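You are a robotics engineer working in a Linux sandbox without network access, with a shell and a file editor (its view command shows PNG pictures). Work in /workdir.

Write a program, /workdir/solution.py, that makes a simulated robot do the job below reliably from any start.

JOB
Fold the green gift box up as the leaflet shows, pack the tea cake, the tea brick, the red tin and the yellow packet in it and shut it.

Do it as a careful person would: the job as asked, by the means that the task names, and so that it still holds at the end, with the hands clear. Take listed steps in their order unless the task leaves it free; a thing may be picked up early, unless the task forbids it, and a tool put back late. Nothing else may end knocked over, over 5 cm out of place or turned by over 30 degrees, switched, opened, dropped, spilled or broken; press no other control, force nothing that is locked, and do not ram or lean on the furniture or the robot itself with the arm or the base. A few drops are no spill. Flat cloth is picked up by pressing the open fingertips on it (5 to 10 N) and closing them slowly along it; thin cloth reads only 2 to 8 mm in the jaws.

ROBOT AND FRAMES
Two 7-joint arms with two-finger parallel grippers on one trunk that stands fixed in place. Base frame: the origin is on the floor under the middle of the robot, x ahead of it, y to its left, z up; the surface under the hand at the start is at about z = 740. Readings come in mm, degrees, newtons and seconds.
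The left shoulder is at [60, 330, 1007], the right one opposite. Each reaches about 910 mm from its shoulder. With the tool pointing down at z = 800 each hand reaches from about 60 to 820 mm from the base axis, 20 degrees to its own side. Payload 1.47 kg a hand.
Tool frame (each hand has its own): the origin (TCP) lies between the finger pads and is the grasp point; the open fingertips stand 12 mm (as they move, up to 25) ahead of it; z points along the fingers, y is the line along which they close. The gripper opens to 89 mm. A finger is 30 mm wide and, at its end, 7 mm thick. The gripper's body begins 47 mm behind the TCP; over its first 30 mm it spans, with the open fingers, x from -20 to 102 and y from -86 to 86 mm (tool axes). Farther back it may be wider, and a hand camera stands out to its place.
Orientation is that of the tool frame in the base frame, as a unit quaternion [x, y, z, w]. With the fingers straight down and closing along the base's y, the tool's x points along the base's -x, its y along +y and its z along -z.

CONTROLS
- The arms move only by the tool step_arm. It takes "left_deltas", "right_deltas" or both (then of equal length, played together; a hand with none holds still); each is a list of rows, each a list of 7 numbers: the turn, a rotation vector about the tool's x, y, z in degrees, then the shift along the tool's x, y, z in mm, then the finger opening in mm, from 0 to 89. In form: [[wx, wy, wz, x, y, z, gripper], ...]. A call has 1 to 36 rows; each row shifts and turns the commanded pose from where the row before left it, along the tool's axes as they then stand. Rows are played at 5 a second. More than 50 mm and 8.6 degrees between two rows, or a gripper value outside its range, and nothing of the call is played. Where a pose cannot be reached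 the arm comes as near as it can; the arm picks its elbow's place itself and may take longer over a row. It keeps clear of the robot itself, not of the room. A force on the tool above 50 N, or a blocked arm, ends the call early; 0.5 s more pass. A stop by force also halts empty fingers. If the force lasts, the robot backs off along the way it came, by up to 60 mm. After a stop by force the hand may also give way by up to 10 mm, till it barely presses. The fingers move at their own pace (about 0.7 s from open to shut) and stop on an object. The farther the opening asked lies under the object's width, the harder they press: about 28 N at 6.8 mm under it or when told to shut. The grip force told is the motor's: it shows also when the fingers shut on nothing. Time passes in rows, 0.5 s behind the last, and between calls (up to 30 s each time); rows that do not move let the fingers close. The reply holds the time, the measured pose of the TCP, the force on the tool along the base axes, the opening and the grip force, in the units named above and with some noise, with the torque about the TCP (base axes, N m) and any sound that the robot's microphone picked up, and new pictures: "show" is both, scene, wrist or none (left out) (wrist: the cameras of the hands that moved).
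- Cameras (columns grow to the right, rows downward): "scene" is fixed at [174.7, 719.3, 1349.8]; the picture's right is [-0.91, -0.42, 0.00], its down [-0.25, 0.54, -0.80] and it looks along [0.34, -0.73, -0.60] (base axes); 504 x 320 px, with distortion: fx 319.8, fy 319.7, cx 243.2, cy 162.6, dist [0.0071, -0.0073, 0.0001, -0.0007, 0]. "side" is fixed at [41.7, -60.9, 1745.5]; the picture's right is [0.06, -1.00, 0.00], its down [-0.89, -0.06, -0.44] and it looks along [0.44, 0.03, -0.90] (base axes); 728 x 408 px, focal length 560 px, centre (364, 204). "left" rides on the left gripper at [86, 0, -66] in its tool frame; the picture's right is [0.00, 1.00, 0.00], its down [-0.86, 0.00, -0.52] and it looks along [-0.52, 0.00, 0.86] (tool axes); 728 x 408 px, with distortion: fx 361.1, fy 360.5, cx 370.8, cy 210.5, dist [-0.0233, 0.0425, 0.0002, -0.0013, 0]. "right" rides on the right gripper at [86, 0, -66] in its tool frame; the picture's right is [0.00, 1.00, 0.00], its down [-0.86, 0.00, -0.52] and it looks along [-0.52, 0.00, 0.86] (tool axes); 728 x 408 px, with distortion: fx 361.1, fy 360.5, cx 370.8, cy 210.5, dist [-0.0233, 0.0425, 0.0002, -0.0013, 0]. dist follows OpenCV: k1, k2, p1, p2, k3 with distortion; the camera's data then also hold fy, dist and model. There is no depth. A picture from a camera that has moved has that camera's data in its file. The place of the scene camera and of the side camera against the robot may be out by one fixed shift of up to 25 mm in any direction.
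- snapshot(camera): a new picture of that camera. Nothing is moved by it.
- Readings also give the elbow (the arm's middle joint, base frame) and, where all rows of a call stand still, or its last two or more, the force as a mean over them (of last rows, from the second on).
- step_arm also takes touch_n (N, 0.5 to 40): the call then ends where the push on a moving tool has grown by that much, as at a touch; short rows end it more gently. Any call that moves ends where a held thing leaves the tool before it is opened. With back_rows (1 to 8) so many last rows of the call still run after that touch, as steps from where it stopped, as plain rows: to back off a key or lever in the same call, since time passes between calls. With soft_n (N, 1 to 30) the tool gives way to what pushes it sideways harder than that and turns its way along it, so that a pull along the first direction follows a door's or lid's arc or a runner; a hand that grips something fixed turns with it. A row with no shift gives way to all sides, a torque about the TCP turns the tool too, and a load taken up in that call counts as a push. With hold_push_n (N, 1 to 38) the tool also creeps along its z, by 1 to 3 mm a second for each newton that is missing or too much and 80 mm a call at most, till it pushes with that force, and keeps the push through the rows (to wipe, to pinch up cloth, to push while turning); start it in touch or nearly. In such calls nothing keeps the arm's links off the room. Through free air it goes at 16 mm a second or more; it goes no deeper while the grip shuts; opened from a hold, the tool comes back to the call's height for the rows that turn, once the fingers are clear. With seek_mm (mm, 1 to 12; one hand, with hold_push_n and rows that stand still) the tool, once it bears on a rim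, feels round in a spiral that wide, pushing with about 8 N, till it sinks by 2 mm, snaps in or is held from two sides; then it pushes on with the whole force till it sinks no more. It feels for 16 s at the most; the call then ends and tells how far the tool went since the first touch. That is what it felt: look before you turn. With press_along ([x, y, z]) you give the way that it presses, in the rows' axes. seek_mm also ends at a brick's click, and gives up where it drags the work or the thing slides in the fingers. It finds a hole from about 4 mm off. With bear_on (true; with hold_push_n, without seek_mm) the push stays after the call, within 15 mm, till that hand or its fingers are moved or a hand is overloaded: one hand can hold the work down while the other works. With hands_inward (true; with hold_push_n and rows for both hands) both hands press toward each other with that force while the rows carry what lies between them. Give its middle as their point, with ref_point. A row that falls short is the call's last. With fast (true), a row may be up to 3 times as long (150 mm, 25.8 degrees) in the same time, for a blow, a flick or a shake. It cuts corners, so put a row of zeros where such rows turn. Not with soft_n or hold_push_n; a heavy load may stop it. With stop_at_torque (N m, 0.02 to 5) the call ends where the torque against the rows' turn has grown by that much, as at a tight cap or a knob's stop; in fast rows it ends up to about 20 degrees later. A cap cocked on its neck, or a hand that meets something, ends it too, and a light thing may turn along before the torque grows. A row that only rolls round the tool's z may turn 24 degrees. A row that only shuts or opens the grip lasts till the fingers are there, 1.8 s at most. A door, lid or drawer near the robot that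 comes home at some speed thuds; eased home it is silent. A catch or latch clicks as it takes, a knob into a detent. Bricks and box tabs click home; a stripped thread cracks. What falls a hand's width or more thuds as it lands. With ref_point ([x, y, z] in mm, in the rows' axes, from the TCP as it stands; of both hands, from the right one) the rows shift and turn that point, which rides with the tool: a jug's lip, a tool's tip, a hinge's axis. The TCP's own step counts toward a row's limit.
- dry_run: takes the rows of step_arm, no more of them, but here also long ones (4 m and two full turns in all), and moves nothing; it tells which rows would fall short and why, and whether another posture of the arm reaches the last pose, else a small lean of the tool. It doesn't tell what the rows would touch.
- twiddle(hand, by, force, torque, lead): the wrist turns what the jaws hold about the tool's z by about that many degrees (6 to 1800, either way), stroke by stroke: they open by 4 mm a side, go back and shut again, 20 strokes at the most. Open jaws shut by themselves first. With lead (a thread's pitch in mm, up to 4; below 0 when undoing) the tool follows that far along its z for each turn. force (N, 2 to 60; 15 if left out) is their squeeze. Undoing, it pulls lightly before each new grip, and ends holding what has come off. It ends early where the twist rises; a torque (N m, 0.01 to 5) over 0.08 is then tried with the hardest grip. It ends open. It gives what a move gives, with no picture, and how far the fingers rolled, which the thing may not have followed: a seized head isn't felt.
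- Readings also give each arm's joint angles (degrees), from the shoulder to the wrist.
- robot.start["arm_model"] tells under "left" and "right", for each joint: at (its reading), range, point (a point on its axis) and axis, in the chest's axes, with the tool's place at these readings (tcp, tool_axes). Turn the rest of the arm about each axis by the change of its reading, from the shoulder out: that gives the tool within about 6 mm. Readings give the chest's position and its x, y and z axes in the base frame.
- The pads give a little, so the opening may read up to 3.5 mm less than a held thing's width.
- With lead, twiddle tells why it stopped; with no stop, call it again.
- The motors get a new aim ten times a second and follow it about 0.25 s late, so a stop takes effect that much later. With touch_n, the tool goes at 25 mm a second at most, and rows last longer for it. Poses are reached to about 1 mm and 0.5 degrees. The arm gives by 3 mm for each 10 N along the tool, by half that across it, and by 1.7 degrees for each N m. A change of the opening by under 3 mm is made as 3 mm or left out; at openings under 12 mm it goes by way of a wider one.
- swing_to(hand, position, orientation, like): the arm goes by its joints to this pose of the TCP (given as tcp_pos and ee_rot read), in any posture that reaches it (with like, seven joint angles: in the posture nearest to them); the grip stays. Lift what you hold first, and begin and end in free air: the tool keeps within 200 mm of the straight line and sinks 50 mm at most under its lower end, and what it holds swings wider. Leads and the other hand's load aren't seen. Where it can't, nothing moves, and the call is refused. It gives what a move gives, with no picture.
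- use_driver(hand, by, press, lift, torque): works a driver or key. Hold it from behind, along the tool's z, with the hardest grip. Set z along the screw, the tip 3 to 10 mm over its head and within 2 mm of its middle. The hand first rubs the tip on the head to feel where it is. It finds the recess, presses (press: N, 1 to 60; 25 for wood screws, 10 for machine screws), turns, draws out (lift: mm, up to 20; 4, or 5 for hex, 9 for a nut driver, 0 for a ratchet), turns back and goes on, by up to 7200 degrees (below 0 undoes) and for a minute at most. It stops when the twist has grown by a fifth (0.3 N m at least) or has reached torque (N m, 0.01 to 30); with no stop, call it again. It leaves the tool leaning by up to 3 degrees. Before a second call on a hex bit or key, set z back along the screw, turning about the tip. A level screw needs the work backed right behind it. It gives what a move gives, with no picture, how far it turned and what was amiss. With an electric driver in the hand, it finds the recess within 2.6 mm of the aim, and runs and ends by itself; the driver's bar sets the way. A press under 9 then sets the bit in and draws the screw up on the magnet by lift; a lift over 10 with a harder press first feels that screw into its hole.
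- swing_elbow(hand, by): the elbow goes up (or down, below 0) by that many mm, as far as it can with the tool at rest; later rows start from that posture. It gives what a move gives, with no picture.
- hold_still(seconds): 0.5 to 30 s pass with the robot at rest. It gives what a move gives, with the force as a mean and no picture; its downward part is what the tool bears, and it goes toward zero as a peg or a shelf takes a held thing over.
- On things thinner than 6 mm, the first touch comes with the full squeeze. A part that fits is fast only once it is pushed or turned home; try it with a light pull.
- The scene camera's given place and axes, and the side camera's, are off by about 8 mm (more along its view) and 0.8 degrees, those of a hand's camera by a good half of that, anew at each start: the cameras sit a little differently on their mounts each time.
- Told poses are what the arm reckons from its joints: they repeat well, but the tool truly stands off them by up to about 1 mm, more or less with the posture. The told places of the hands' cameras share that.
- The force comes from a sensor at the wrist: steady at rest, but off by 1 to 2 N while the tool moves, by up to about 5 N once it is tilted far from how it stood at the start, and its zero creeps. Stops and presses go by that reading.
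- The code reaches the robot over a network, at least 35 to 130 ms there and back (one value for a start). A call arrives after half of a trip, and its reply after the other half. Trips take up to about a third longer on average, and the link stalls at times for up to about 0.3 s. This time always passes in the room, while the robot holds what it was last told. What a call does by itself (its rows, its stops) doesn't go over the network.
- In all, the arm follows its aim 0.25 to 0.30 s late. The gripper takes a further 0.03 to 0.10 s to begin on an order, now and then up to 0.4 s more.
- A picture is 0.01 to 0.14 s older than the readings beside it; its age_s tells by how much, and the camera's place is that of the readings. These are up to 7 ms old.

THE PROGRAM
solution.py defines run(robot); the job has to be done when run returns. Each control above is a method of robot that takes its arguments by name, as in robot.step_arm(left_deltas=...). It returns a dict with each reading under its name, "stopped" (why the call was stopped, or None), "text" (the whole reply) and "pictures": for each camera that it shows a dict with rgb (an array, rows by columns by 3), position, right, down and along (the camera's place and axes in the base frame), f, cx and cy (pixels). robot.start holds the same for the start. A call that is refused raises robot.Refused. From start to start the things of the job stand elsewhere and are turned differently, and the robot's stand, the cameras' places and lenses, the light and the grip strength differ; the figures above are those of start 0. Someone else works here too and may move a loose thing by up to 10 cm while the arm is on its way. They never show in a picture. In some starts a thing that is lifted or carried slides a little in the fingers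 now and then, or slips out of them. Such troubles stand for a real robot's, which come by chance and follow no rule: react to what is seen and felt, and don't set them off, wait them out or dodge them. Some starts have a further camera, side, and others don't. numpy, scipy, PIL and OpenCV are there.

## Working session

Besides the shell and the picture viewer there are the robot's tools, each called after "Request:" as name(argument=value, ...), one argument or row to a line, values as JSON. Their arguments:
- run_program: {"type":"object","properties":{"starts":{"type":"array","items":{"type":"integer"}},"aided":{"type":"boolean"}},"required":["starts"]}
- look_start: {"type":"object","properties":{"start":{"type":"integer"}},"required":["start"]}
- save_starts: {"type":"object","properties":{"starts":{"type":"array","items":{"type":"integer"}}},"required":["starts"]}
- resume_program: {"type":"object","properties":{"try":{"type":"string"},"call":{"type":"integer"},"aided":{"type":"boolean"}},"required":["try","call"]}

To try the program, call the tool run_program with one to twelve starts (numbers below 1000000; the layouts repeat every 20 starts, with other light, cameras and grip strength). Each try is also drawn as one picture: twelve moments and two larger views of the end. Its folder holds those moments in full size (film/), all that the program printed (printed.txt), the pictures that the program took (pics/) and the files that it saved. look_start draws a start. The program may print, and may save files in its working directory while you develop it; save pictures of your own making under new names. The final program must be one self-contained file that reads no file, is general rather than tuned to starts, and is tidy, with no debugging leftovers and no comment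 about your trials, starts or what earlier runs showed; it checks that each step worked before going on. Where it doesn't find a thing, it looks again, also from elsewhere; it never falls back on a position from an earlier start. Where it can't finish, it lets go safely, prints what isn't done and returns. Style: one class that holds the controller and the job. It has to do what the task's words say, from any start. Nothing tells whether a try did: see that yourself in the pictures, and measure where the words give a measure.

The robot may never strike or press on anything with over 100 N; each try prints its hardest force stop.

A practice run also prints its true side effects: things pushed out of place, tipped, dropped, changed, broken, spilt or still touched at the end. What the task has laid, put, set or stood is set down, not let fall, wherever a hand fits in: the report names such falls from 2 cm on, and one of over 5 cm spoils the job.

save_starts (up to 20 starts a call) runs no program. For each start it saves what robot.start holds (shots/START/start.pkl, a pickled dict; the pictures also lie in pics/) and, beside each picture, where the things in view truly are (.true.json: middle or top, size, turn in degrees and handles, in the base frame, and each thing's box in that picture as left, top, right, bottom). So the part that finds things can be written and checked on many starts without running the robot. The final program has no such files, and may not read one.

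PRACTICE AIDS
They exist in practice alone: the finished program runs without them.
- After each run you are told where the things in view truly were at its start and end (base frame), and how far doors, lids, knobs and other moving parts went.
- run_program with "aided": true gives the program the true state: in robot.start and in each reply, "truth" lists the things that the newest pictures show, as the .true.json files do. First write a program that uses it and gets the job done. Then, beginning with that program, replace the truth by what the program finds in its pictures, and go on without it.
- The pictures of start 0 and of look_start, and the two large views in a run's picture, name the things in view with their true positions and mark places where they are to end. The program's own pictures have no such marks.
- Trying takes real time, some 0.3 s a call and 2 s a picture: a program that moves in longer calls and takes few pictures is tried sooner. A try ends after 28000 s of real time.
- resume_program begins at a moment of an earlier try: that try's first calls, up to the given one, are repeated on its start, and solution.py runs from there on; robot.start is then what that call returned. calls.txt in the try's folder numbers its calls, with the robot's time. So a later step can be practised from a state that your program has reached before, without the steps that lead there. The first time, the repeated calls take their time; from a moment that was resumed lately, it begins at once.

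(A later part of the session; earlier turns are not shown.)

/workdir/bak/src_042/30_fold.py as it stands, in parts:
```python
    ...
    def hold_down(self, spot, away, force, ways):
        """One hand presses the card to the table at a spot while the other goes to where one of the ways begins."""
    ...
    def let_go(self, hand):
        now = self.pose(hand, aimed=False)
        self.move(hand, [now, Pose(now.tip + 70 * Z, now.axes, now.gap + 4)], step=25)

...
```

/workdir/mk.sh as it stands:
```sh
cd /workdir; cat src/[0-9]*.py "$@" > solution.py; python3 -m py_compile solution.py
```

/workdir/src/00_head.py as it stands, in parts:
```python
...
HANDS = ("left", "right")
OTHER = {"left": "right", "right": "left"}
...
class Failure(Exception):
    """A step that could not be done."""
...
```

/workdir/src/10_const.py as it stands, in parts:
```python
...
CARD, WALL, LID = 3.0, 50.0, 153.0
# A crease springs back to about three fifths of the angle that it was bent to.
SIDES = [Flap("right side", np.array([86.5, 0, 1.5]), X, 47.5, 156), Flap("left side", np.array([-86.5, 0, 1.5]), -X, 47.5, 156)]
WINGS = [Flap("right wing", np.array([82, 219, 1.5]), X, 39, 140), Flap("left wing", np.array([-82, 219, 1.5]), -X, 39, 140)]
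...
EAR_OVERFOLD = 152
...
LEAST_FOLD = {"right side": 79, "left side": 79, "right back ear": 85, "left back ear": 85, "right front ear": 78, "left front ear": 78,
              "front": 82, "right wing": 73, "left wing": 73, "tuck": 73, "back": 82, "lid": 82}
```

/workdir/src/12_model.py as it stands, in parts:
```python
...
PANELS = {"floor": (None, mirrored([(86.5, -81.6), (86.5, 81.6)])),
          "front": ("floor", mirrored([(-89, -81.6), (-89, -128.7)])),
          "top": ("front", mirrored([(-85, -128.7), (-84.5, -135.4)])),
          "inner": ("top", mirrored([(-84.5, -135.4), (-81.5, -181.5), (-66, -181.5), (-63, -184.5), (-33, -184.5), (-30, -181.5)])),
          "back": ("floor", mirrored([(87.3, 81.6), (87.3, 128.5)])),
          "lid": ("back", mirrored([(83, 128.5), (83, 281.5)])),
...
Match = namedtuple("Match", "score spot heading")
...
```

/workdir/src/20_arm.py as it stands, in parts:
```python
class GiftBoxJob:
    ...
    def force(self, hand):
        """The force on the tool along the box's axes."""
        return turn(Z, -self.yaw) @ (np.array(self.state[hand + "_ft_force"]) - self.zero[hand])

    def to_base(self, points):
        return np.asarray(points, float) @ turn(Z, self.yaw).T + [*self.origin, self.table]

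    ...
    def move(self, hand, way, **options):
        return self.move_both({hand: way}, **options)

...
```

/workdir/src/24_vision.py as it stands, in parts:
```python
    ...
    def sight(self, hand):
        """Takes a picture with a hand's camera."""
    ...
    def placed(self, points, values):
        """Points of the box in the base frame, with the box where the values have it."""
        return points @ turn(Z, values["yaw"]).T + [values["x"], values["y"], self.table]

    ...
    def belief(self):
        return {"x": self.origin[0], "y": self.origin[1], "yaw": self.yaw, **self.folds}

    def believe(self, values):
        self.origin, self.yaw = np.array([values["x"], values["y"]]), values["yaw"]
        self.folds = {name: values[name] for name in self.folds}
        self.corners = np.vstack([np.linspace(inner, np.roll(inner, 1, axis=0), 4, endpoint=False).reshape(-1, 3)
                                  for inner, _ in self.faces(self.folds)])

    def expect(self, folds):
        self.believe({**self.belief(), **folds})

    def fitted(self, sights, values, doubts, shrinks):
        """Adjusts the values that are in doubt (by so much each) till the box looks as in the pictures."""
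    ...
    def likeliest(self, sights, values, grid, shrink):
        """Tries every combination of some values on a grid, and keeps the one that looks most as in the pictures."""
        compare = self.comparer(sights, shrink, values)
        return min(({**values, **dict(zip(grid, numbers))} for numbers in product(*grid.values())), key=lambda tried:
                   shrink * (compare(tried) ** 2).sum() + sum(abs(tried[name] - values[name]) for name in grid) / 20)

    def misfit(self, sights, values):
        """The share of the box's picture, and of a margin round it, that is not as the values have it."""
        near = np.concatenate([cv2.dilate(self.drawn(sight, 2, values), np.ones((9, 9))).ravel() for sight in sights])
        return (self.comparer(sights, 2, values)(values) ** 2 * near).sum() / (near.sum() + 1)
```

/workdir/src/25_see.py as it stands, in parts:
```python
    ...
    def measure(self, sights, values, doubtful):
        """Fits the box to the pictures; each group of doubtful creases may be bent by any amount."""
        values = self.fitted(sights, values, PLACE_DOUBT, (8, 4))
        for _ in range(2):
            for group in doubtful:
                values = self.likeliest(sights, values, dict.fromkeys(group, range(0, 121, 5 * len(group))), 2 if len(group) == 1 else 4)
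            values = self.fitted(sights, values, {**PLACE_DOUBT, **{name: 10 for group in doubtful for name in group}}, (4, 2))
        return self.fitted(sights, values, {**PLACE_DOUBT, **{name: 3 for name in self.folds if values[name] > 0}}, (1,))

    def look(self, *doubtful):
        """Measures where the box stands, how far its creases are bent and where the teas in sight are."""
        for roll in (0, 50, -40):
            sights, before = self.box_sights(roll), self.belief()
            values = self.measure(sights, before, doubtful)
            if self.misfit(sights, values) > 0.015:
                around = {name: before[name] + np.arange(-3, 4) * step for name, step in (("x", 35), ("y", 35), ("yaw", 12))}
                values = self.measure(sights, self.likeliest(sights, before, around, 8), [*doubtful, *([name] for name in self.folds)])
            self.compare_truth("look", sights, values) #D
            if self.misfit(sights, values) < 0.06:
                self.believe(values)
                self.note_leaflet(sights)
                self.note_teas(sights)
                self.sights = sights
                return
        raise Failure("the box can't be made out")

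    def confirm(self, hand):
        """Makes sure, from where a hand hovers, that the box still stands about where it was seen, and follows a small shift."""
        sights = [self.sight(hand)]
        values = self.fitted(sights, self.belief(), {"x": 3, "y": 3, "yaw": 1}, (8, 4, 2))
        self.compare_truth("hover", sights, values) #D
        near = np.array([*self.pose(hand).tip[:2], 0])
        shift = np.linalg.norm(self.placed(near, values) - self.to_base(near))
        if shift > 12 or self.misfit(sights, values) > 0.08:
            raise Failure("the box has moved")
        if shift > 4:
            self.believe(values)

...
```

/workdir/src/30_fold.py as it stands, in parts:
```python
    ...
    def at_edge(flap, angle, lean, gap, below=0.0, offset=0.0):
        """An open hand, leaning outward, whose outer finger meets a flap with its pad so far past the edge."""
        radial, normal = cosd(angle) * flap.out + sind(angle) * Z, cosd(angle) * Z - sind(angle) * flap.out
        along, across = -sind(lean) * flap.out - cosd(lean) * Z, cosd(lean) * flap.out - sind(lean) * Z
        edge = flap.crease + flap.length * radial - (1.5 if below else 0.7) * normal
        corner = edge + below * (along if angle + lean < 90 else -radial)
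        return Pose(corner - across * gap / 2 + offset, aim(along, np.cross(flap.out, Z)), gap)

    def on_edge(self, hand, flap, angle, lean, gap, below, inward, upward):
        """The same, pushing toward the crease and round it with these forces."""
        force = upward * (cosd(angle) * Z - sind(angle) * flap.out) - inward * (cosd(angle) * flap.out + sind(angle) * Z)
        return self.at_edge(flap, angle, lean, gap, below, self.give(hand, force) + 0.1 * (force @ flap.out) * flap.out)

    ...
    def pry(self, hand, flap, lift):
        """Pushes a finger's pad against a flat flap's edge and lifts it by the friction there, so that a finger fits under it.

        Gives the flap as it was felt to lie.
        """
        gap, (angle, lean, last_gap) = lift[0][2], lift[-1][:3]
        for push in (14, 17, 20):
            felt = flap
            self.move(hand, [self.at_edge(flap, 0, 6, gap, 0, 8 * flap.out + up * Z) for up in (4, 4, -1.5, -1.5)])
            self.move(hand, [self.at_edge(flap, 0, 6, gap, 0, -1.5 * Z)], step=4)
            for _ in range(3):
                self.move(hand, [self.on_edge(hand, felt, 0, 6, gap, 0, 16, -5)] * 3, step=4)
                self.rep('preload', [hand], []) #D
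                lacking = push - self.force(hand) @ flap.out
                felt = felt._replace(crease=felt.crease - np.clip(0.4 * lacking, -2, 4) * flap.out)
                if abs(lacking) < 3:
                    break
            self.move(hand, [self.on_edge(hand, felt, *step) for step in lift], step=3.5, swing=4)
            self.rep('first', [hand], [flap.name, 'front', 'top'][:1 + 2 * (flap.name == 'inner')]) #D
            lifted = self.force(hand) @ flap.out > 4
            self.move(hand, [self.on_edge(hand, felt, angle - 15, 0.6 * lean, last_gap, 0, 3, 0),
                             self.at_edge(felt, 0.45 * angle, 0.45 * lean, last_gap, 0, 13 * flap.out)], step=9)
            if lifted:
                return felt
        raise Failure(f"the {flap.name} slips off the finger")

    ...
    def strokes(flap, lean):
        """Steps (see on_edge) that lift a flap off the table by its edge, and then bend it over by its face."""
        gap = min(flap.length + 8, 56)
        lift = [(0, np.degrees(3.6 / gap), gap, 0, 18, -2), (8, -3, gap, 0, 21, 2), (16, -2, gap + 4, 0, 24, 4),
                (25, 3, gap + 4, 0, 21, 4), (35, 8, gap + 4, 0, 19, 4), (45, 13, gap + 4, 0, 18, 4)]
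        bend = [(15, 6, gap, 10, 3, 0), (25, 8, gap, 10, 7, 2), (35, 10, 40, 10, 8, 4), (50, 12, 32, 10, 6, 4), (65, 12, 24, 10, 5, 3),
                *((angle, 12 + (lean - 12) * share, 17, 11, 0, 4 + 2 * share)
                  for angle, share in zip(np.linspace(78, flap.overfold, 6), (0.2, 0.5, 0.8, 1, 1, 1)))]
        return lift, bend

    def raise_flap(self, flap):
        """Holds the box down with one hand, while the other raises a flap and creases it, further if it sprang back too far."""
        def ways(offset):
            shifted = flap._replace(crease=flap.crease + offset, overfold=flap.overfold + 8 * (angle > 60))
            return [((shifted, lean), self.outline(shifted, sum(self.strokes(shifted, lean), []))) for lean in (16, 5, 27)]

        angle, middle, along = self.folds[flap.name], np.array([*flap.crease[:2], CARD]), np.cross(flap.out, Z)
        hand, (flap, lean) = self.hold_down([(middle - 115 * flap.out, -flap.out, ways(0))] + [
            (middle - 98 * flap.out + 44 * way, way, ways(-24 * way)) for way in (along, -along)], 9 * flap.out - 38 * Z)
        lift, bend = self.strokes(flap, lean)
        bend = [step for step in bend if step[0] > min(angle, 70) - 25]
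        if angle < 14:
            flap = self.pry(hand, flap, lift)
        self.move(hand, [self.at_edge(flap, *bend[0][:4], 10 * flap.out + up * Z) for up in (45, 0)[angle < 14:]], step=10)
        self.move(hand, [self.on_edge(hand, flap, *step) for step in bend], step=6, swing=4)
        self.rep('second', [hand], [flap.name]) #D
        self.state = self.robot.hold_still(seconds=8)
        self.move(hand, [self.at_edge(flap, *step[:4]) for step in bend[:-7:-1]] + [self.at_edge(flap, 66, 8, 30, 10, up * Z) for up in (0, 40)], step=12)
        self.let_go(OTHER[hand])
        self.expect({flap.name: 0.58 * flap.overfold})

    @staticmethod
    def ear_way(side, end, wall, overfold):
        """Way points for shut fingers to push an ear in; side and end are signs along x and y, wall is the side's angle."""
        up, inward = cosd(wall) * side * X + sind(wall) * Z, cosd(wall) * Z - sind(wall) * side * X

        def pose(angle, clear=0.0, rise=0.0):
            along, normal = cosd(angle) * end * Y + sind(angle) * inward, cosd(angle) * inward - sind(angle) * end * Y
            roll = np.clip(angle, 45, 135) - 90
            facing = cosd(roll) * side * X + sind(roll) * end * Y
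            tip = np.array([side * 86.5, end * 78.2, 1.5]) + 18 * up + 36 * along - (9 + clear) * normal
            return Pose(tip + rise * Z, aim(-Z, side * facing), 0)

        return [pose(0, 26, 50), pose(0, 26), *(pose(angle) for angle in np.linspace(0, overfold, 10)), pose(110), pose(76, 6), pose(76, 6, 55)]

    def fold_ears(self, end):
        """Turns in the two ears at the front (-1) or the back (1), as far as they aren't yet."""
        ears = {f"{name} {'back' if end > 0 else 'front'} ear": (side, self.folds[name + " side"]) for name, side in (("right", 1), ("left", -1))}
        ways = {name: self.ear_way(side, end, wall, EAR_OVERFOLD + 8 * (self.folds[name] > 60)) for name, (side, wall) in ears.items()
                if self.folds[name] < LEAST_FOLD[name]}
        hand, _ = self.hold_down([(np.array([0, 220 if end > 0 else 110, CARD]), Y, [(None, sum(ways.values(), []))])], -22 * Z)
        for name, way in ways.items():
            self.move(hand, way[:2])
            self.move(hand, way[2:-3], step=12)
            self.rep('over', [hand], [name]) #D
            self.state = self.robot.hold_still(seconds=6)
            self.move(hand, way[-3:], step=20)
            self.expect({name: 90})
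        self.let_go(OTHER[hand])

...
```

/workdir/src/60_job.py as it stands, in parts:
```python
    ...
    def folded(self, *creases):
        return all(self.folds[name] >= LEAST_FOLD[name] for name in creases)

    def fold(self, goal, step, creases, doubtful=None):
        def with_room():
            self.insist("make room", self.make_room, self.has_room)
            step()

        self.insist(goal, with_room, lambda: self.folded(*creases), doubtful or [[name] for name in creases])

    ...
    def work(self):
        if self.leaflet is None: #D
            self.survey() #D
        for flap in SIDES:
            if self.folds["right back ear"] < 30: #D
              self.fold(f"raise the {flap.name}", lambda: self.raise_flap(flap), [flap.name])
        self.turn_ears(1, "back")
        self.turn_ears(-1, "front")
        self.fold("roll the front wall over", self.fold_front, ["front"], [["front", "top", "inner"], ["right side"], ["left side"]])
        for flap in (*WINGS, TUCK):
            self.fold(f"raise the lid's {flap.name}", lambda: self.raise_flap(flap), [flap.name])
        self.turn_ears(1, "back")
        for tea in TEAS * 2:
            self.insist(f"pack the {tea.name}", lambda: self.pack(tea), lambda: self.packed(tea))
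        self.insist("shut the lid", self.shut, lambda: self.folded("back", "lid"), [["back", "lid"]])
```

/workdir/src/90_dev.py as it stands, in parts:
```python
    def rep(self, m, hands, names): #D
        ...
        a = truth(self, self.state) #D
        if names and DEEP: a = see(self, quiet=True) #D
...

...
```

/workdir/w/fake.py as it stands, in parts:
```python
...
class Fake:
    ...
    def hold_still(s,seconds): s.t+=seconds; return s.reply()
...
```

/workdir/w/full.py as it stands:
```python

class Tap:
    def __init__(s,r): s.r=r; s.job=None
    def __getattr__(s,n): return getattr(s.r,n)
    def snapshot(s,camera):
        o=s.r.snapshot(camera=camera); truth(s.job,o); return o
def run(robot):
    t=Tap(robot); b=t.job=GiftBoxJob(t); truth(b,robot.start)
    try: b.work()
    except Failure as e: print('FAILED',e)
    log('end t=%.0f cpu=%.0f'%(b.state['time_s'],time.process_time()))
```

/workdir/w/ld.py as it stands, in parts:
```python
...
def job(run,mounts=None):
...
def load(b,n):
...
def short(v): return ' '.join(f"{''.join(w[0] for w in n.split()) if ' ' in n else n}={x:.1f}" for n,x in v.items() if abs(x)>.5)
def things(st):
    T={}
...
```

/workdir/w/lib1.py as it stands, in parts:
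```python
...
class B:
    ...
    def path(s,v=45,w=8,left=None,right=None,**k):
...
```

```bash
cd /workdir && python3 - <<'EOF'
def sub(f,a,b,n=1):
    s=open(f).read(); assert s.count(a)>=1,(f,a); assert n==0 or s.count(a)==n,(f,a,s.count(a)); open(f,'w').write(s.replace(a,b))
sub('src/30_fold.py','''        hand, _ = self.hold_down([(np.array([0, 220 if end > 0 else 110, CARD]), Y, [(None, sum(ways.values(), []))])], -22 * Z)
''','''        spots = [110] if end < 0 else [-105, 220] if self.folds["front"] < 10 else [220]
        hand, _ = self.hold_down([(np.array([0, y, CARD]), np.sign(y) * Y, [(None, sum(ways.values(), []))]) for y in spots], -22 * Z)
''')
EOF
sh mk.sh w/full.py; cd w; (python3 r1.py 4 8 11 > o1.txt 2>&1 &) ; python3 r1.py 15 16 13 > o2.txt 2>&1; sleep 5; cat o1.txt o2.txt
```

```text
4 room (-120,0,0) cket>110 31s/656
8 room (-60,0,0) cket>71 | be !1 29s/642
11 room (-120,0,0) 30s/633
15 room (-45,0,0) | pack p5 33s/632
16 room (-60,-30,0) rick>50 28s/653
13 room (0,0,0) | fe 14(22,10,70;010) 28s/586
```

Request:
run_program(
  starts=[40],
  aided=true,
)

```text
start 40: the program ran to its end; ended at 423 s after 188 calls; force stops 0; side effects: none; picture: runs/044_start40/film.png
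truly, at the start (base frame, mm): green gift box middle [443.0, 84.0, 741.0], turned -177.0 degrees; tea cake middle [552.0, 333.0, 750.0], turned -88.0 degrees; green gift box inside top [444.0, 83.0, 743.0], turned -177.0 degrees; tea brick middle [517.0, -395.0, 749.0], turned 95.0 degrees; red tin middle [378.0, 382.0, 750.0], turned 154.0 degrees; yellow packet middle [354.0, -461.0, 750.0], turned 141.0 degrees; green gift box wall top middle [437.0, 216.0, 741.0], turned to -0.0 degrees (shut 90.0, open 0.0); green gift box front wall middle [438.0, 189.0, 741.0], turned to -0.0 degrees (shut 90.0, open 0.0); green gift box left front ear middle [548.0, 197.0, 741.0], turned to -0.0 degrees (shut 90.0, open 0.0); green gift box inner wall middle [436.0, 243.0, 741.0], turned to 0.0 degrees (shut 90.0, open 0.0); green gift box left side middle [554.0, 90.0, 741.0], turned to 0.0 degrees (shut 90.0, open 0.0); green gift box lid flap middle [458.0, -216.0, 741.0], turned to 0.0 degrees (shut 90.0, open 0.0); green gift box lid middle [453.0, -121.0, 741.0], turned to 0.0 degrees (shut 90.0, open 0.0); green gift box right lid wing middle [354.0, -129.0, 741.0], turned to 0.0 degrees (shut 90.0, open 0.0); green gift box right front ear middle [328.0, 186.0, 741.0], turned to -0.0 degrees (shut 90.0, open 0.0); green gift box left lid wing middle [554.0, -119.0, 741.0], turned to 0.0 degrees (shut 90.0, open 0.0)
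truly, at the end (base frame, mm): green gift box middle [445.0, 86.0, 742.0], turned 177.0 degrees; tea cake middle [552.0, 333.0, 750.0], turned -88.0 degrees; green gift box inside top [445.0, 84.0, 743.0], turned 177.0 degrees; tea brick middle [517.0, -395.0, 749.0], turned 95.0 degrees; red tin middle [378.0, 382.0, 750.0], turned 154.0 degrees; yellow packet middle [354.0, -461.0, 750.0], turned 141.0 degrees; green gift box right front ear middle [347.0, 193.0, 766.0], turned to -36.2 degrees (shut 90.0, open 0.0); green gift box right side middle [359.0, 90.0, 765.0], turned to 92.7 degrees (shut 90.0, open 0.0); green gift box left front ear middle [544.0, 188.0, 765.0], turned to -12.5 degrees (shut 90.0, open 0.0); green gift box lid middle [434.0, -119.0, 742.0], turned to -0.0 degrees (shut 90.0, open 0.0); green gift box front wall middle [450.0, 191.0, 742.0], turned to -0.0 degrees (shut 90.0, open 0.0); green gift box wall top middle [451.0, 218.0, 742.0], turned to 0.7 degrees (shut 90.0, open 0.0); green gift box left side middle [533.0, 82.0, 765.0], turned to 86.5 degrees (shut 90.0, open 0.0); green gift box lid flap middle [429.0, -214.0, 742.0], turned to 0.3 degrees (shut 90.0, open 0.0); green gift box inner wall middle [453.0, 244.0, 742.0], turned to -0.0 degrees (shut 90.0, open 0.0); green gift box right lid wing middle [334.0, -117.0, 742.0], turned to 0.2 degrees (shut 90.0, open 0.0)
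truly, parts that move: green gift box wall top turns from 90 (shut) to 0 (open) degrees: -0 at the start, -0 to 0.7 on the way, 0.7 at the end; green gift box front wall turns from 90 (shut) to 0 (open) degrees: -0 at the start, -0.1 to -0 on the way, -0 at the end; green gift box left front ear turns from 90 (shut) to 0 (open) degrees: -0 at the start, -27.9 to -0 on the way, -12.5 at the end; green gift box inner wall turns from 90 (shut) to 0 (open) degrees: 0 at the start, 0 to 0 on the way, -0 at the end; green gift box left side turns from 90 (shut) to 0 (open) degrees: 0 at the start, 0 to 146.6 on the way, 86.5 at the end; green gift box lid flap turns from 90 (shut) to 0 (open) degrees: 0 at the start, 0 to 0.3 on the way, 0.3 at the end; green gift box lid turns from 90 (shut) to 0 (open) degrees: 0 at the start, -0.2 to 0 on the way, -0 at the end; green gift box right lid wing turns from 90 (shut) to 0 (open) degrees: 0 at the start, 0 to 0.2 on the way, 0.2 at the end
] 
  tea brick 0.54 [-121. -115.] -7
  tea brick 0.25 [-13.   3.] -3
  red tin 0.71 [-2.  2.] 
  yellow packet 0.54 [ 0. -3.] -3
== turn the back ears in t=259 cpu=56
pair 26 ('left', 22, 22, 64, 0, 1, 0)
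  hover mis 0.021 vs truth 10.7 -1.2 3.2 vs last 10.6 -0.7 3.2
  press l [   0.2 -105.1   10.5] F[ 1.   2.4 22.8] g62.0 box 445 86 741 177 0
  hover mis 0.007 vs truth 9.5 -0.8 -2.4 vs last -1.2 0.3 -5.5
Trouble: the box has moved.
  look mis 0.003 vs truth 0.1 -0.3 -0.1 vs last -10.5 0.9 -3.2 rs=88/93 ls=83/86 rfe=0/-36 lfe=0/-12 rbe=1/-36 lbe=-7/-12
  tea cake 0.70 [0. 1.] 
  tea brick 0.54 [-121. -115.] -7
  tea brick 0.22 [-13.   5.] -3
  red tin 0.70 [-2.  2.] 
  yellow packet 0.53 [ 0. -3.] 5
== turn the back ears in t=300 cpu=65
pair 27 ('left', 22, 22, 64, 0, 1, 0)
  hover mis 0.015 vs truth 8.5 -5.4 2.4 vs last 8.3 -5.2 2.5
  press l [   0.6 -105.    10.5] F[ 1.   2.  22.5] g62.4 box 445 86 741 177 0
  hover mis 0.004 vs truth 6.6 -0.6 -1.8 vs last -1.9 4.8 -4.2
Trouble: the box has moved.
  look mis 0.003 vs truth 0.0 -0.1 -0.1 vs last -8.4 5.3 -2.5 rs=88/93 ls=82/86 rfe=0/-36 lfe=0/-12 rbe=0/-36 lbe=-9/-12
  tea cake 0.69 [0. 1.] 
  tea brick 0.54 [-121. -115.] -7
  tea brick 0.23 [-13.   5.] -3
  red tin 0.70 [-2.  2.] 
  yellow packet 0.52 [ 0. -3.] -3
== turn the back ears in t=342 cpu=73
pair 27 ('left', 22, 22, 64, 0, 1, 0)
  hover mis 0.024 vs truth 10.9 0.0 3.0 vs last 10.9 0.2 3.2
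  press l [   0.7 -104.6   10.7] F[ 0.9  1.9 21.7] g61.6 box 445 86 741 177 0
  hover mis 0.006 vs truth 8.7 -0.5 -2.3 vs last -2.2 -0.5 -5.3
Trouble: the box has moved.
  look mis 0.004 vs truth -0.1 -0.0 -0.1 vs last -10.9 -0.0 -3.1 rs=88/93 ls=83/86 rfe=0/-36 lfe=0/-12 rbe=-0/-36 lbe=-8/-12
  tea cake 0.72 [0. 1.] 
  tea brick 0.54 [-121. -115.] -7
  tea brick 0.31 [ 1. -3.] 1
  red tin 0.70 [-2.  2.] 
  yellow packet 0.54 [ 0. -3.] -3
== turn the back ears in t=382 cpu=80
pair 27 ('left', 22, 22, 64, 0, 1, 0)
  hover mis 0.023 vs truth 10.3 0.1 2.8 vs last 10.4 0.1 2.9
  press l [   0.9 -104.8   10.6] F[ 1.1  0.9 22.3] g62.4 box 445 86 742 177 0
  hover mis 0.006 vs truth 8.8 -1.1 -2.4 vs last -1.5 -1.2 -5.1
Trouble: the box has moved.
  look mis 0.003 vs truth -0.2 0.2 -0.1 vs last -10.6 0.0 -2.8 rs=88/93 ls=83/86 rfe=0/-36 lfe=0/-12 rbe=-0/-36 lbe=-8/-12
  tea cake 0.70 [0. 1.] 
  tea brick 0.54 [-121. -115.] -7
  tea brick 0.31 [ 1. -3.] 1
  red tin 0.70 [-2.  2.] 
  yellow packet 0.53 [ 0. -3.] 5
FAILED could not turn the back ears in
end t=423 cpu=88
```

```bash
cd /workdir; head -60 runs/044_start40/printed.txt | cut -c1-220; ls runs/044_start40/pics | tr '\n' ' '
```

```text
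posture right [ 11.7   0.2 -11.5  -0.4  -0.5   0.3   0.4]
calibrate 0.0018 0.0013
  tea cake 0.74 [2. 3.] 
  tea brick 0.50 [-241.  987.] -7
  tea brick 0.42 [-1. -3.] -7
  red tin 0.78 [0. 2.] 
  yellow packet 0.80 [ 0. -3.] -3
survey 740.300205998764 198 Match(score=0.8516352772712708, spot=array([654, 120]), heading=-12.0) {'left': array([-4.7,  1.5, -4.3, -0.3, -0.1, -0.2]), 'right': array([ 0.7,  9.1,  0.6, -0.1, -0.6,  0.2])}
  look mis 0.002 vs truth -0.4 0.4 -0.3 vs last 0.7 -0.1 -0.1
  tea cake 0.74 [0. 1.] 
  tea brick 0.54 [-121. -115.] -7
  tea brick 0.32 [ 1. -3.] 1
  red tin 0.67 [-2.  2.] 
  yellow packet 0.55 [ 0. -3.] -3
== raise the right side t=88 cpu=36
== make room t=88 cpu=36
slide (-15, 0, -15)
pair 31 ('left', 25, 25, 71, 0, 0, 0)
  hover mis 0.003 vs truth -1.4 0.1 -0.3 vs last -1.0 -0.3 0.0
  press l [ 24.8 -21.6   1.9] F[-0.7 -0.8  7.1] g60.5 box 444 84 741 -177 0
  hover mis 0.002 vs truth -0.8 0.6 -0.5 vs last -0.4 0.2 -0.2
  press r [ 24.9 203.8   2.6] F[0.4 0.5 8.3] g60.8 box 444 84 741 -177 0
  slid l [ 18.  -25.2   1.7] F[ 2.4 -0.   8.3] g60.8 r [ 71.4 193.6   2.6] F[-4.4  1.9  8.4] g60.8 box 443 84 741 177 0
  look mis 0.002 vs truth -0.3 0.0 0.3 vs last -3.6 1.1 9.6
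  tea cake 0.75 [0. 1.] 
  tea brick 0.54 [-121. -115.] -7
  tea brick 0.24 [-13.   5.] -3
  red tin 0.68 [-2.  4.] 
  yellow packet 0.52 [ 2. -5.] -3
pair 25 ('right', 23, 23, 27, 0, 1, 0)
  hover mis 0.001 vs truth -1.5 1.1 0.4 vs last -1.2 1.1 0.2
  press r [-25.5   0.5   7.8] F[-1.5  5.6 38.9] g65.1 box 443 84 741 177 0
  hover mis 0.001 vs truth 0.9 1.5 0.0 vs last 1.2 1.5 -0.3
  preload l [103.2   1.    3.5] F[11.7  3.7  4.4] g58.1 box 443 84 741 177 0
  first l [82.5 -0.8 39.6] F[ 0.1 -0.2 -0.2] g59.7 right side=0 box 445 85 741 177 0
  preload l [101.9   0.8   3.9] F[9.9 1.8 4.5] g57.7 box 444 85 741 177 0
  preload l [101.2   0.7   3.5] F[13.2  1.8  6.8] g58.5 box 444 85 741 177 0
  preload l [100.8   0.7   3.5] F[15.6  2.3  6.4] g58.9 box 445 85 741 177 0
  first l [85.9 -0.1 38.3] F[13.8  1.4  6. ] g62.4 right side=41 box 446 86 741 177 0
  second l [44.7 -0.1 24.5] F[14.3 -5.6 21.6] g18.3 right side=147 box 446 86 741 177 0
  look mis 0.003 vs truth 0.0 -0.4 -0.2 vs last 3.4 1.5 -0.5 rs=87/93 rfe=0/-36 rbe=0/-36
  tea cake 0.71 [0. 1.] 
  tea brick 0.55 [-121. -115.] -7
  tea brick 0.25 [-13.   3.] -3
  red tin 0.70 [-2.  2.] 
  yellow packet 0.52 [ 2. -5.] -3
== raise the left side t=199 cpu=49
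pair 25 ('left', 24, 24, 43, 0, 1, 2)
  hover mis 0.004 vs truth 3.5 -2.5 0.1 vs last 3.5 -2.1 0.3
  press l [26.8 -1.3  9.5] F[ 3.6 -0.9 36.5] g65.1 box 446 86 741 177 0
  hover mis 0.018 vs truth -0.5 5.4 -1.0 vs last -4.0 7.9 -1.1
  preload r [-104.4   -0.     1.9] F[-14.3   1.7   4.7] g58.5 box 446 86 741 177 0
  first r [-89.1   0.1  37.4] F[-13.2   1.2   6.2] g62.8 left side=42 box 445 86 741 177 0
  second r [-52.    0.5  27.1] F[-8.1  1.2 11. ] g17.9 left side=142 box 445 86 741 177 0
CUT [] stopped in row 3 (left hand): the held thing left the tool; the commanded pose is now the measured one
  look mis 0.003 vs truth 0.1 -0.4 -0.1 vs last -0.4 -5.8 0.9 rs=86/93 ls=80/142 rfe=0/-36 lfe=0/-12 rbe=0/-36 lbe=0/-13
  tea cake 0.73 [0. 1.] 
  tea brick 0.54 [-121. -115.] -7
  tea brick 0.25 [-13.   3.] -3
  red tin 0.71 [-2.  2.] 
000_left.json 000_left.png 000_right.json 000_right.png 000_scene.json 000_scene.png 000_side.json 000_side.png 006_left.json 006_left.png 007_right.json 007_right.png 011_left.json 011_left.png 015_left.json 015_left.png 020_right.json 020_right.png 024_right.json 024_right.png 040_left.json 040_left.png 041_right.json 041_right.png 045_left.json 045_left.png 051_right.json 051_right.png 065_left.json 065_left.png 066_right.json 066_right.png 071_right.json 071_right.png 078_left.json 078_left.png 084_side.json 084_side.png 093_side.json 093_side.png 098_side.json 098_side.png 111_left.json 111_left.png 112_right.json 112_right.png 116_left.json 116_left.png 121_right.json 121_right.png 127_side.json 127_side.png 132_side.json 132_side.png 146_left.json 146_left.png 147_right.json 147_right.png 150_left.json 150_left.png 156_right.json 156_right.png 165_left.json 165_left.png 166_right.json 166_right.png 170_left.json 170_left.png 175_right.json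 175_right.png 184_left.json 184_left.png 185_right.json 185_right.png 189_left.json 189_left.png 194_right.json 194_right.png 203_left.json 203_left.png 204_right.json 204_right.png 208_left.json 208_left.png 213_right.json 213_right.png 222_left.json 222_left.png 223_right.json 223_right.png 
```

View /workdir/runs/044_start40/film.png

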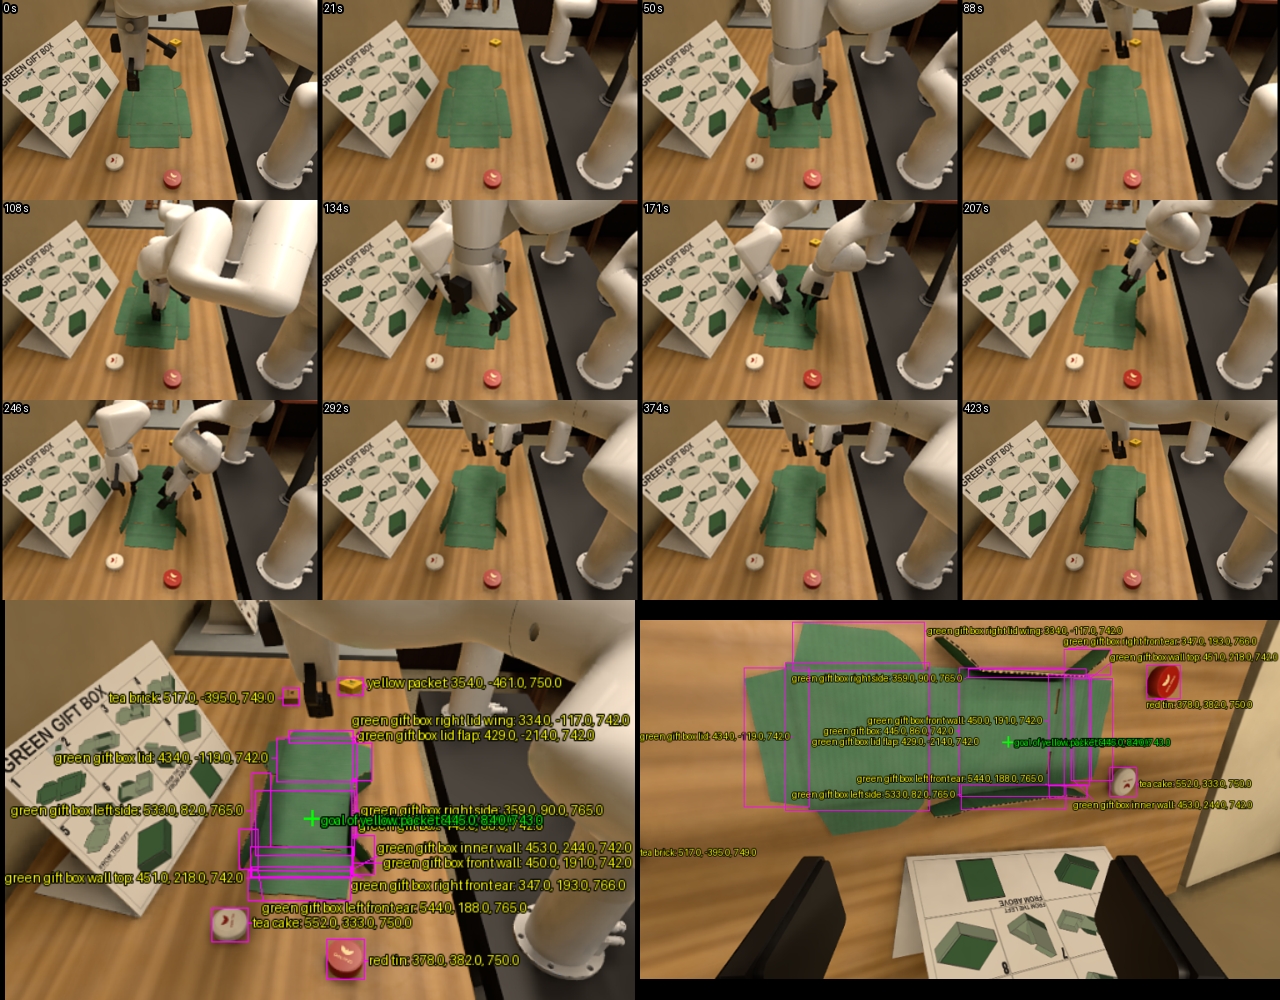

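```bash
cd /workdir && sed -n '140,152p' runs/044_start40/calls.txt | cut -c1-200; ls runs/044_start40; for r in 030 031 038; do echo $r; grep -h "SEE\|side" runs/${r}_*/printed.txt | cut -c1-250 | tail -5; done
```

```text
140 314.3 s snapshot
141 315.9 s step_arm
142 317.7 s step_arm
143 323.0 s swing_to
144 324.6 s step_arm
145 324.7 s snapshot
146 326.4 s step_arm
147 327.8 s step_arm
148 328.9 s step_arm
149 333.7 s swing_to
150 335.2 s step_arm
151 340.4 s swing_to
152 341.9 s step_arm
calls.txt
film
film.png
pics
printed.txt
solution.py
030
SEE  LS=78.8 box=(440.0, 84.0, 742.0, -177.0, 0)
SEE  LS=72.6 box=(439.0, 85.0, 742.0, -177.0, 0)
SEE  LFE=81.5 LS=69.8 RFE=82.7 box=(440.0, 85.0, 742.0, -177.0, 0)
031
SEE  LFE=81.5 LS=69.8 RFE=82.7 box=(440.0, 85.0, 742.0, -177.0, 0)
outside l [  -0.2 -201.1   43.2] F[-0.2 -0.3 -0.2] g44.4 FW=1 WT=-0 IW=-0 RS=77 LS=70 RFE=83 LFE=82 box 440 84 741 -177 0
SEE  LFE=81.4 LS=69.8 RFE=82.6 box=(439.0, 84.0, 741.0, -177.0, 0)
038
SEE  FW=89.5 IW=101.8 LFE=89.6 LS=88.6 RFE=89.6 WT=77.2 box=(440.0, 83.0, 741.0, -176.0, 0)
SEE  FW=89.5 IW=99.6 LFE=89.6 LS=88.7 LW=84.7 RFE=89.6 RW=80.5 WT=79.4 box=(440.0, 83.0, 741.0, -176.0, 0)
SEE  FLAP=81.9 FW=89.5 IW=99.4 LFE=89.6 LS=88.7 LW=84.6 RFE=89.6 RW=80.4 WT=79.6 box=(440.0, 83.0, 742.0, -176.0, 0)
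```

```bash
cd /workdir && python3 - <<'EOF'
def sub(f,a,b,n=1):
    s=open(f).read(); assert s.count(a)>=1,(f,a); assert n==0 or s.count(a)==n,(f,a,s.count(a)); open(f,'w').write(s.replace(a,b))
sub('src/10_const.py','47.5, 156)','47.5, 158)',2)
sub('src/30_fold.py','for push in (14, 17, 20):','for push in (16, 18, 20):')
sub('src/30_fold.py','if abs(lacking) < 3:','if abs(lacking) < 2:')
sub('src/30_fold.py','''                  for angle, share in zip(np.linspace(78, flap.overfold, 6), (0.2, 0.5, 0.8, 1, 1, 1)))]
''','''                  for angle, share in zip([*np.linspace(78, flap.overfold - 16, 5), *(flap.overfold - np.arange(12, -1, -4))], (0.2, 0.5, 0.8, *[1] * 6)))]
''')
sub('src/30_fold.py','''        self.move(hand, [self.on_edge(hand, flap, *step) for step in bend], step=6, swing=4)
        self.rep('second', [hand], [flap.name]) #D
        self.state = self.robot.hold_still(seconds=8)
        self.move(hand, [self.at_edge(flap, *step[:4]) for step in bend[:-7:-1]] + [self.at_edge(flap, 66, 8, 30, 10, up * Z) for up in (0, 40)], step=12)
        self.let_go(OTHER[hand])
        self.expect({flap.name: 0.58 * flap.overfold})
''','''        self.move(hand, [self.on_edge(hand, flap, *step) for step in bend[:-4]], step=6, swing=4)
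        # A side's ears come to bear on the flat walls beside the floor, and would be bent back by going on.
        for step in bend[-4:]:
            self.rep('bend', [hand], [flap.name]) #D
            if np.linalg.norm(self.force(hand)) > 9:
                break
            self.move(hand, [self.on_edge(hand, flap, *step)] * 2)
        self.rep('second', [hand], [flap.name]) #D
        self.state = self.robot.hold_still(seconds=8)
        self.move(hand, [self.at_edge(flap, *step[:4]) for step in bend[-5:-10:-1]] + [self.at_edge(flap, 66, 8, 30, 10, up * Z) for up in (0, 40)], step=12)
        self.let_go(OTHER[hand])
        self.expect({flap.name: 83})
''')
sub('src/30_fold.py','''    def ear_way(side, end, wall, overfold):
        """Way points for shut fingers to push an ear in; side and end are signs along x and y, wall is the side's angle."""''','''    def ear_way(side, end, wall, ear):
        """Way points for shut fingers to push an ear in; side and end are signs along x and y, wall and ear the creases' angles."""''')
sub('src/30_fold.py','''        return [pose(0, 26, 50), pose(0, 26), *(pose(angle) for angle in np.linspace(0, overfold, 10)), pose(110), pose(76, 6), pose(76, 6, 55)]''',
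'''        push = [pose(angle) for angle in np.linspace(0, EAR_OVERFOLD + 8 * (ear > 60), 10)]
        return [pose(min(ear, 0), 26, 50), pose(min(ear, 0), 26), *push, pose(110), pose(76, 6), pose(76, 6, 55)]''')
sub('src/30_fold.py','''        ways = {name: self.ear_way(side, end, wall, EAR_OVERFOLD + 8 * (self.folds[name] > 60)) for name, (side, wall) in ears.items()
                if self.folds[name] < LEAST_FOLD[name]}''','''        ways = {name: self.ear_way(side, end, wall, self.folds[name]) for name, (side, wall) in ears.items() if not self.folded(name)}''')
sub('src/25_see.py','''                values = self.likeliest(sights, values, dict.fromkeys(group, range(0, 121, 5 * len(group))), 2 if len(group) == 1 else 4)''',
'''                angles = range(-45 if group[0].endswith("ear") else 0, 121, 5 * len(group))
                values = self.likeliest(sights, values, dict.fromkeys(group, angles), 2 if len(group) == 1 else 4)''')
sub('src/25_see.py','if values[name] > 0}}','if values[name]}}')
sub('src/25_see.py','''        shift = np.linalg.norm(self.placed(near, values) - self.to_base(near))
        if shift > 12 or self.misfit(sights, values) > 0.08:
            raise Failure("the box has moved")
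        if shift > 4:''','''        shift, misfit = np.linalg.norm(self.placed(near, values) - self.to_base(near)), self.misfit(sights, values)
        if shift > 12 or misfit > 0.08:
            raise Failure("the box has moved")
        if shift > 4 and misfit < 0.008:''')
sub('src/25_see.py','''                self.sights = sights
''','''                self.sights = sights
                self.dump() #D
''')
sub('src/60_job.py','''              self.fold(f"raise the {flap.name}", lambda: self.raise_flap(flap), [flap.name])''','''              self.fold(f"raise the {flap.name}", lambda: self.raise_flap(flap), [flap.name],
                      [[name] for name, (parent, _) in PANELS.items() if flap.name in (name, parent)])''')
open('src/90_dev.py','a').write('''
    def dump(self): #D
        d = {k: getattr(self, k) for k in ('table', 'table_edge', 'mounts', 'tints', 'set_down')} #D
        d.update(belief=self.belief(), leaflet=tuple(self.leaflet), teas={k: tuple(v) for k, v in self.teas.items()}) #D
        pickle.dump(d, open('state_%06.1f.pkl' % self.state['time_s'], 'wb')) #D
''')
open('w/res.py','w').write('''import sys,glob,pickle,base64,os
d=glob.glob('/workdir/runs/%s_*'%sys.argv[1])[0]
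fs=sorted(glob.glob(d+'/**/state_*.pkl',recursive=True))
calls=[l.split() for l in open(d+'/calls.txt') if l[0].isdigit()]
def call(f):
    t=float(f[-10:-4]); return max(int(c[0]) for c in calls if float(c[1])<t+1.5 and c[3]=='snapshot')
if len(sys.argv)<3:
    for f in fs:
        s=pickle.load(open(f,'rb')); print(f[-10:-4],call(f),' '.join('%s=%.0f'%(''.join(w[0] for w in k.split()) if ' ' in k else k,v) for k,v in s['belief'].items() if abs(v)>1),s['set_down'])
else:
    f=min(fs,key=lambda f:abs(float(f[-10:-4])-float(sys.argv[2])))
    src=open('/workdir/w/full.py').read().replace("    try: b.work()","""    import base64
    d=pickle.loads(base64.b64decode(%r))
    for k in ('table','table_edge','mounts','tints','set_down'): setattr(b,k,d[k])
    b.believe(d['belief']); b.leaflet=Match(*d['leaflet']); b.teas={k:Match(*v) for k,v in d['teas'].items()}
    b.sights=[b.sight(h) for h in HANDS]
    try: %s"""%(base64.b64encode(open(f,'rb').read()),sys.argv[3] if len(sys.argv)>3 else 'b.work()'))
    open('/workdir/w/resume.py','w').write(src); os.system('sh /workdir/mk.sh w/resume.py'); print(os.path.basename(d),'call',call(f))
''')
EOF
sh mk.sh w/full.py; cd w; cat > t3.py <<'EOF'
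from ld import *
b=job('044')
b.expect({'x':445,'y':86,'yaw':177,'right side':83})
V=[load(b,n) for n in (111,112)]; t=time.time()
v=b.measure(V,b.belief(),[['right side'],['right front ear'],['right back ear']]); print(short(v),'%.4f'%b.misfit(V,v),time.time()-t); b.believe(v)
for n in (116,121):
    W=[load(b,n)]; v=b.fitted(W, b.belief(), {"x": 3, "y": 3, "yaw": 1}, (8, 4, 2)); print(short(v),'%.4f'%b.misfit(W,v))
b.expect({'left side':83})
V=[load(b,n) for n in (146,147)]; t=time.time()
v=b.measure(V,b.belief(),[['left side'],['left front ear'],['left back ear']]); print(short(v),'%.4f'%b.misfit(V,v),time.time()-t); b.believe(v)
for n in (150,156):
    W=[load(b,n)]; v=b.fitted(W, b.belief(), {"x": 3, "y": 3, "yaw": 1}, (8, 4, 2)); print(short(v),'%.4f'%b.misfit(W,v))
T=things(40); b.teas={tea.name:S.Match(1,np.array(T[tea.name]['centre'][:2]),T[tea.name]['yaw']) for tea in S.TEAS}
b.leaflet=S.Match(1,np.array([654,120]),-12.); b.table_edge=198; b.state={'time_s':float([l.split()[1] for l in open(b.dir+'/calls.txt') if l.startswith('112 ')][0])}
EOF
python3 t3.py; grep -n " 25[0-9]\.. s" ../runs/044_start40/calls.txt
```

```text
x=446.3 y=85.8 yaw=176.8 rs=91.3 rfe=-36.1 rbe=-34.4 0.0021 5.013804197311401
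x=446.1 y=85.6 yaw=177.0 rs=91.3 rfe=-36.1 rbe=-34.4 0.0021
x=445.1 y=84.4 yaw=176.3 rs=91.3 rfe=-36.1 rbe=-34.4 0.0034
x=445.3 y=85.8 yaw=176.9 rs=91.1 ls=86.5 rfe=-36.0 lfe=-11.0 rbe=-34.4 lbe=-12.2 0.0020 5.49205470085144
x=448.3 y=87.5 yaw=177.4 rs=91.1 ls=86.5 rfe=-36.0 lfe=-11.0 rbe=-34.4 lbe=-12.2 0.0014
x=445.1 y=85.9 yaw=176.9 rs=91.1 ls=86.5 rfe=-36.0 lfe=-11.0 rbe=-34.4 lbe=-12.2 0.0005
114:114 251.4 s swing_to
115:115 253.4 s swing_to
116:116 254.8 s step_arm
117:117 257.7 s swing_to
118:118 259.1 s step_arm
119:119 259.2 s snapshot
120:120 259.3 s snapshot
```

```bash
cd /workdir/w; cat >> t3.py <<'EOF'
b.state={'time_s':259.3}; b.dump()
EOF
python3 t3.py >/dev/null; mv state_0259.3.pkl ../runs/044_start40/ && python3 res.py 044 259
```

```text
044_start40 call 120
```

Request:
resume_program(
  try="044_start40",
  call=120,
  aided=true,
)

```text
start 40: the program ran to its end; ended at 688 s after 189 calls; force stops 0; side effects: none; picture: runs/045_start40/film.png
truly, at the start (base frame, mm): green gift box middle [443.0, 84.0, 741.0], turned -177.0 degrees; tea cake middle [552.0, 333.0, 750.0], turned -88.0 degrees; green gift box inside top [444.0, 83.0, 743.0], turned -177.0 degrees; tea brick middle [517.0, -395.0, 749.0], turned 95.0 degrees; red tin middle [378.0, 382.0, 750.0], turned 154.0 degrees; yellow packet middle [354.0, -461.0, 750.0], turned 141.0 degrees; green gift box wall top middle [437.0, 216.0, 741.0], turned to -0.0 degrees (shut 90.0, open 0.0); green gift box front wall middle [438.0, 189.0, 741.0], turned to -0.0 degrees (shut 90.0, open 0.0); green gift box left front ear middle [548.0, 197.0, 741.0], turned to -0.0 degrees (shut 90.0, open 0.0); green gift box inner wall middle [436.0, 243.0,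 741.0], turned to 0.0 degrees (shut 90.0, open 0.0); green gift box left side middle [554.0, 90.0, 741.0], turned to 0.0 degrees (shut 90.0, open 0.0); green gift box lid flap middle [458.0, -216.0, 741.0], turned to 0.0 degrees (shut 90.0, open 0.0); green gift box lid middle [453.0, -121.0, 741.0], turned to 0.0 degrees (shut 90.0, open 0.0); green gift box right lid wing middle [354.0, -129.0, 741.0], turned to 0.0 degrees (shut 90.0, open 0.0); green gift box right front ear middle [328.0, 186.0, 741.0], turned to -0.0 degrees (shut 90.0, open 0.0); green gift box left lid wing middle [554.0, -119.0, 741.0], turned to 0.0 degrees (shut 90.0, open 0.0)
truly, at the end (base frame, mm): green gift box middle [441.0, 88.0, 741.0], turned 177.0 degrees; tea cake middle [552.0, 333.0, 750.0], turned -88.0 degrees; green gift box inside top [441.0, 87.0, 743.0], turned 177.0 degrees; tea brick middle [517.0, -395.0, 749.0], turned 95.0 degrees; red tin middle [378.0, 382.0, 750.0], turned 154.0 degrees; yellow packet middle [354.0, -461.0, 750.0], turned 141.0 degrees; green gift box right front ear middle [384.0, 168.0, 769.0], turned to 92.3 degrees (shut 90.0, open 0.0); green gift box inner wall middle [446.0, 212.0, 776.0], turned to 92.2 degrees (shut 90.0, open 0.0); green gift box right side middle [351.0, 92.0, 765.0], turned to 82.0 degrees (shut 90.0, open 0.0); green gift box left front ear middle [507.0, 163.0, 770.0], turned to 91.5 degrees (shut 90.0, open 0.0); green gift box right back ear middle [374.0, 14.0, 768.0], turned to 92.5 degrees (shut 90.0, open 0.0); green gift box left side middle [532.0, 84.0, 765.0], turned to 79.1 degrees (shut 90.0, open 0.0); green gift box lid flap middle [428.0, -212.0, 742.0], turned to 0.2 degrees (shut 90.0, open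 0.0); green gift box wall top middle [447.0, 219.0, 754.0], turned to 8.0 degrees (shut 90.0, open 0.0); green gift box front wall middle [446.0, 193.0, 747.0], turned to 13.8 degrees (shut 90.0, open 0.0); green gift box left back ear middle [502.0, 7.0, 770.0], turned to 90.1 degrees (shut 90.0, open 0.0)
truly, parts that move: green gift box wall top turns from 90 (shut) to 0 (open) degrees: -0 at the start, -0 to 20.3 on the way, 8 at the end; green gift box front wall turns from 90 (shut) to 0 (open) degrees: -0 at the start, -0.2 to 90.8 on the way, 13.8 at the end; green gift box left front ear turns from 90 (shut) to 0 (open) degrees: -0 at the start, -27.9 to 158.5 on the way, 91.5 at the end; green gift box inner wall turns from 90 (shut) to 0 (open) degrees: 0 at the start, 0 to 154.8 on the way, 92.2 at the end; green gift box left side turns from 90 (shut) to 0 (open) degrees: 0 at the start, 0 to 146.6 on the way, 79.1 at the end; green gift box lid flap turns from 90 (shut) to 0 (open) degrees: 0 at the start, 0 to 0.3 on the way, 0.2 at the end; green gift box lid turns from 90 (shut) to 0 (open) degrees: 0 at the start, -0.2 to 0.6 on the way, -0.1 at the end; green gift box right lid wing turns from 90 (shut) to 0 (open) degrees: 0 at the start, 0 to 0.2 on the way, 0.2 at the end
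 inner=91 right side=83 left side=79 right front ear=92 left front ear=92 box 446 88 741 178 0
  up l [ -0.7 -65.6  36.5] F[-0.4 -0.4  1.2] g37.1 front=31 top=11 inner=131 right side=83 left side=79 right front ear=92 left front ear=92 box 446 88 741 178 0
  roll l [ -0.7 -65.6  36.5] F[-0.4 -0.4  1.2] g37.1 front=31 top=11 inner=131 right side=83 left side=79 right front ear=92 left front ear=92 box 446 88 741 178 0
  roll l [ -0.9 -68.2  11.7] F[ 1.  -0.7  3.5] g30.8 front=15 top=18 inner=154 right side=83 left side=79 right front ear=92 left front ear=92 box 446 88 741 178 0
  clamp l [ -0.9 -77.8   7.4] F[-1.2  0.1  1.9] g0.0 front=12 top=13 inner=154 right side=83 left side=79 right front ear=92 left front ear=92 box 446 88 741 178 0
  look mis 0.001 vs truth 0.7 0.8 -0.3 vs last -0.4 0.2 0.0 front=4/14 top=-2/8 inner=111/92 rs=84/83 ls=80/79 rfe=93/92 lfe=90/92 rbe=94/94 lbe=90/90
  tea cake 0.68 [0. 2.] 
  tea brick 0.54 [-120. -112.] -7
  tea brick 0.26 [ 0. -2.] 1
  red tin 0.65 [0. 4.] 
  yellow packet 0.57 [ 0. -2.] 5
== roll the front wall over t=616 cpu=83
pair 26 ('right', 22, 25, 45, 0, 1, 0)
  hover mis 0.002 vs truth 0.7 -1.7 -1.1 vs last 0.1 -2.5 -0.8
  press r [ 2.3 44.2  9.2] F[ 1.8  5.  34.1] g32.4 box 445 88 741 178 0
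  hover mis 0.010 vs truth 1.6 -4.6 0.8 vs last 0.9 -5.4 1.2
  outside l [   0.7 -170.6   34.2] F[-0.   0.3  0.2] g45.6 front=14 top=8 inner=92 right side=83 left side=79 right front ear=92 left front ear=92 box 445 88 741 178 0
  up l [ -0.8 -64.4  35. ] F[-0.5 -0.5  1. ] g37.1 front=29 top=11 inner=133 right side=83 left side=79 right front ear=92 left front ear=92 box 445 88 741 178 0
  roll l [ -0.8 -64.4  35. ] F[-0.5 -0.5  1. ] g37.1 front=29 top=11 inner=133 right side=83 left side=79 right front ear=92 left front ear=92 box 445 88 741 178 0
  roll l [ -0.1 -68.3  11.1] F[-0.7 -0.5  3.7] g30.4 front=14 top=19 inner=154 right side=83 left side=79 right front ear=92 left front ear=92 box 445 89 741 178 0
  clamp l [ -0.1 -77.8   7.1] F[-0.3  1.1  1.6] g0.0 front=11 top=14 inner=154 right side=83 left side=79 right front ear=92 left front ear=92 box 445 89 741 178 0
  look mis 0.001 vs truth 0.7 0.9 0.2 vs last -4.0 0.1 -0.4 front=3/14 top=3/8 inner=107/92 rs=83/82 ls=80/79 rfe=94/92 lfe=92/92 rbe=93/92 lbe=90/90
  tea cake 0.75 [0. 2.] 
  tea brick 0.54 [-120. -112.] -7
  tea brick 0.27 [ 0. -2.] 1
  red tin 0.71 [-2.  0.] 
  yellow packet 0.57 [ 0. -2.] 5
FAILED could not roll the front wall over
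end t=687 cpu=105
```

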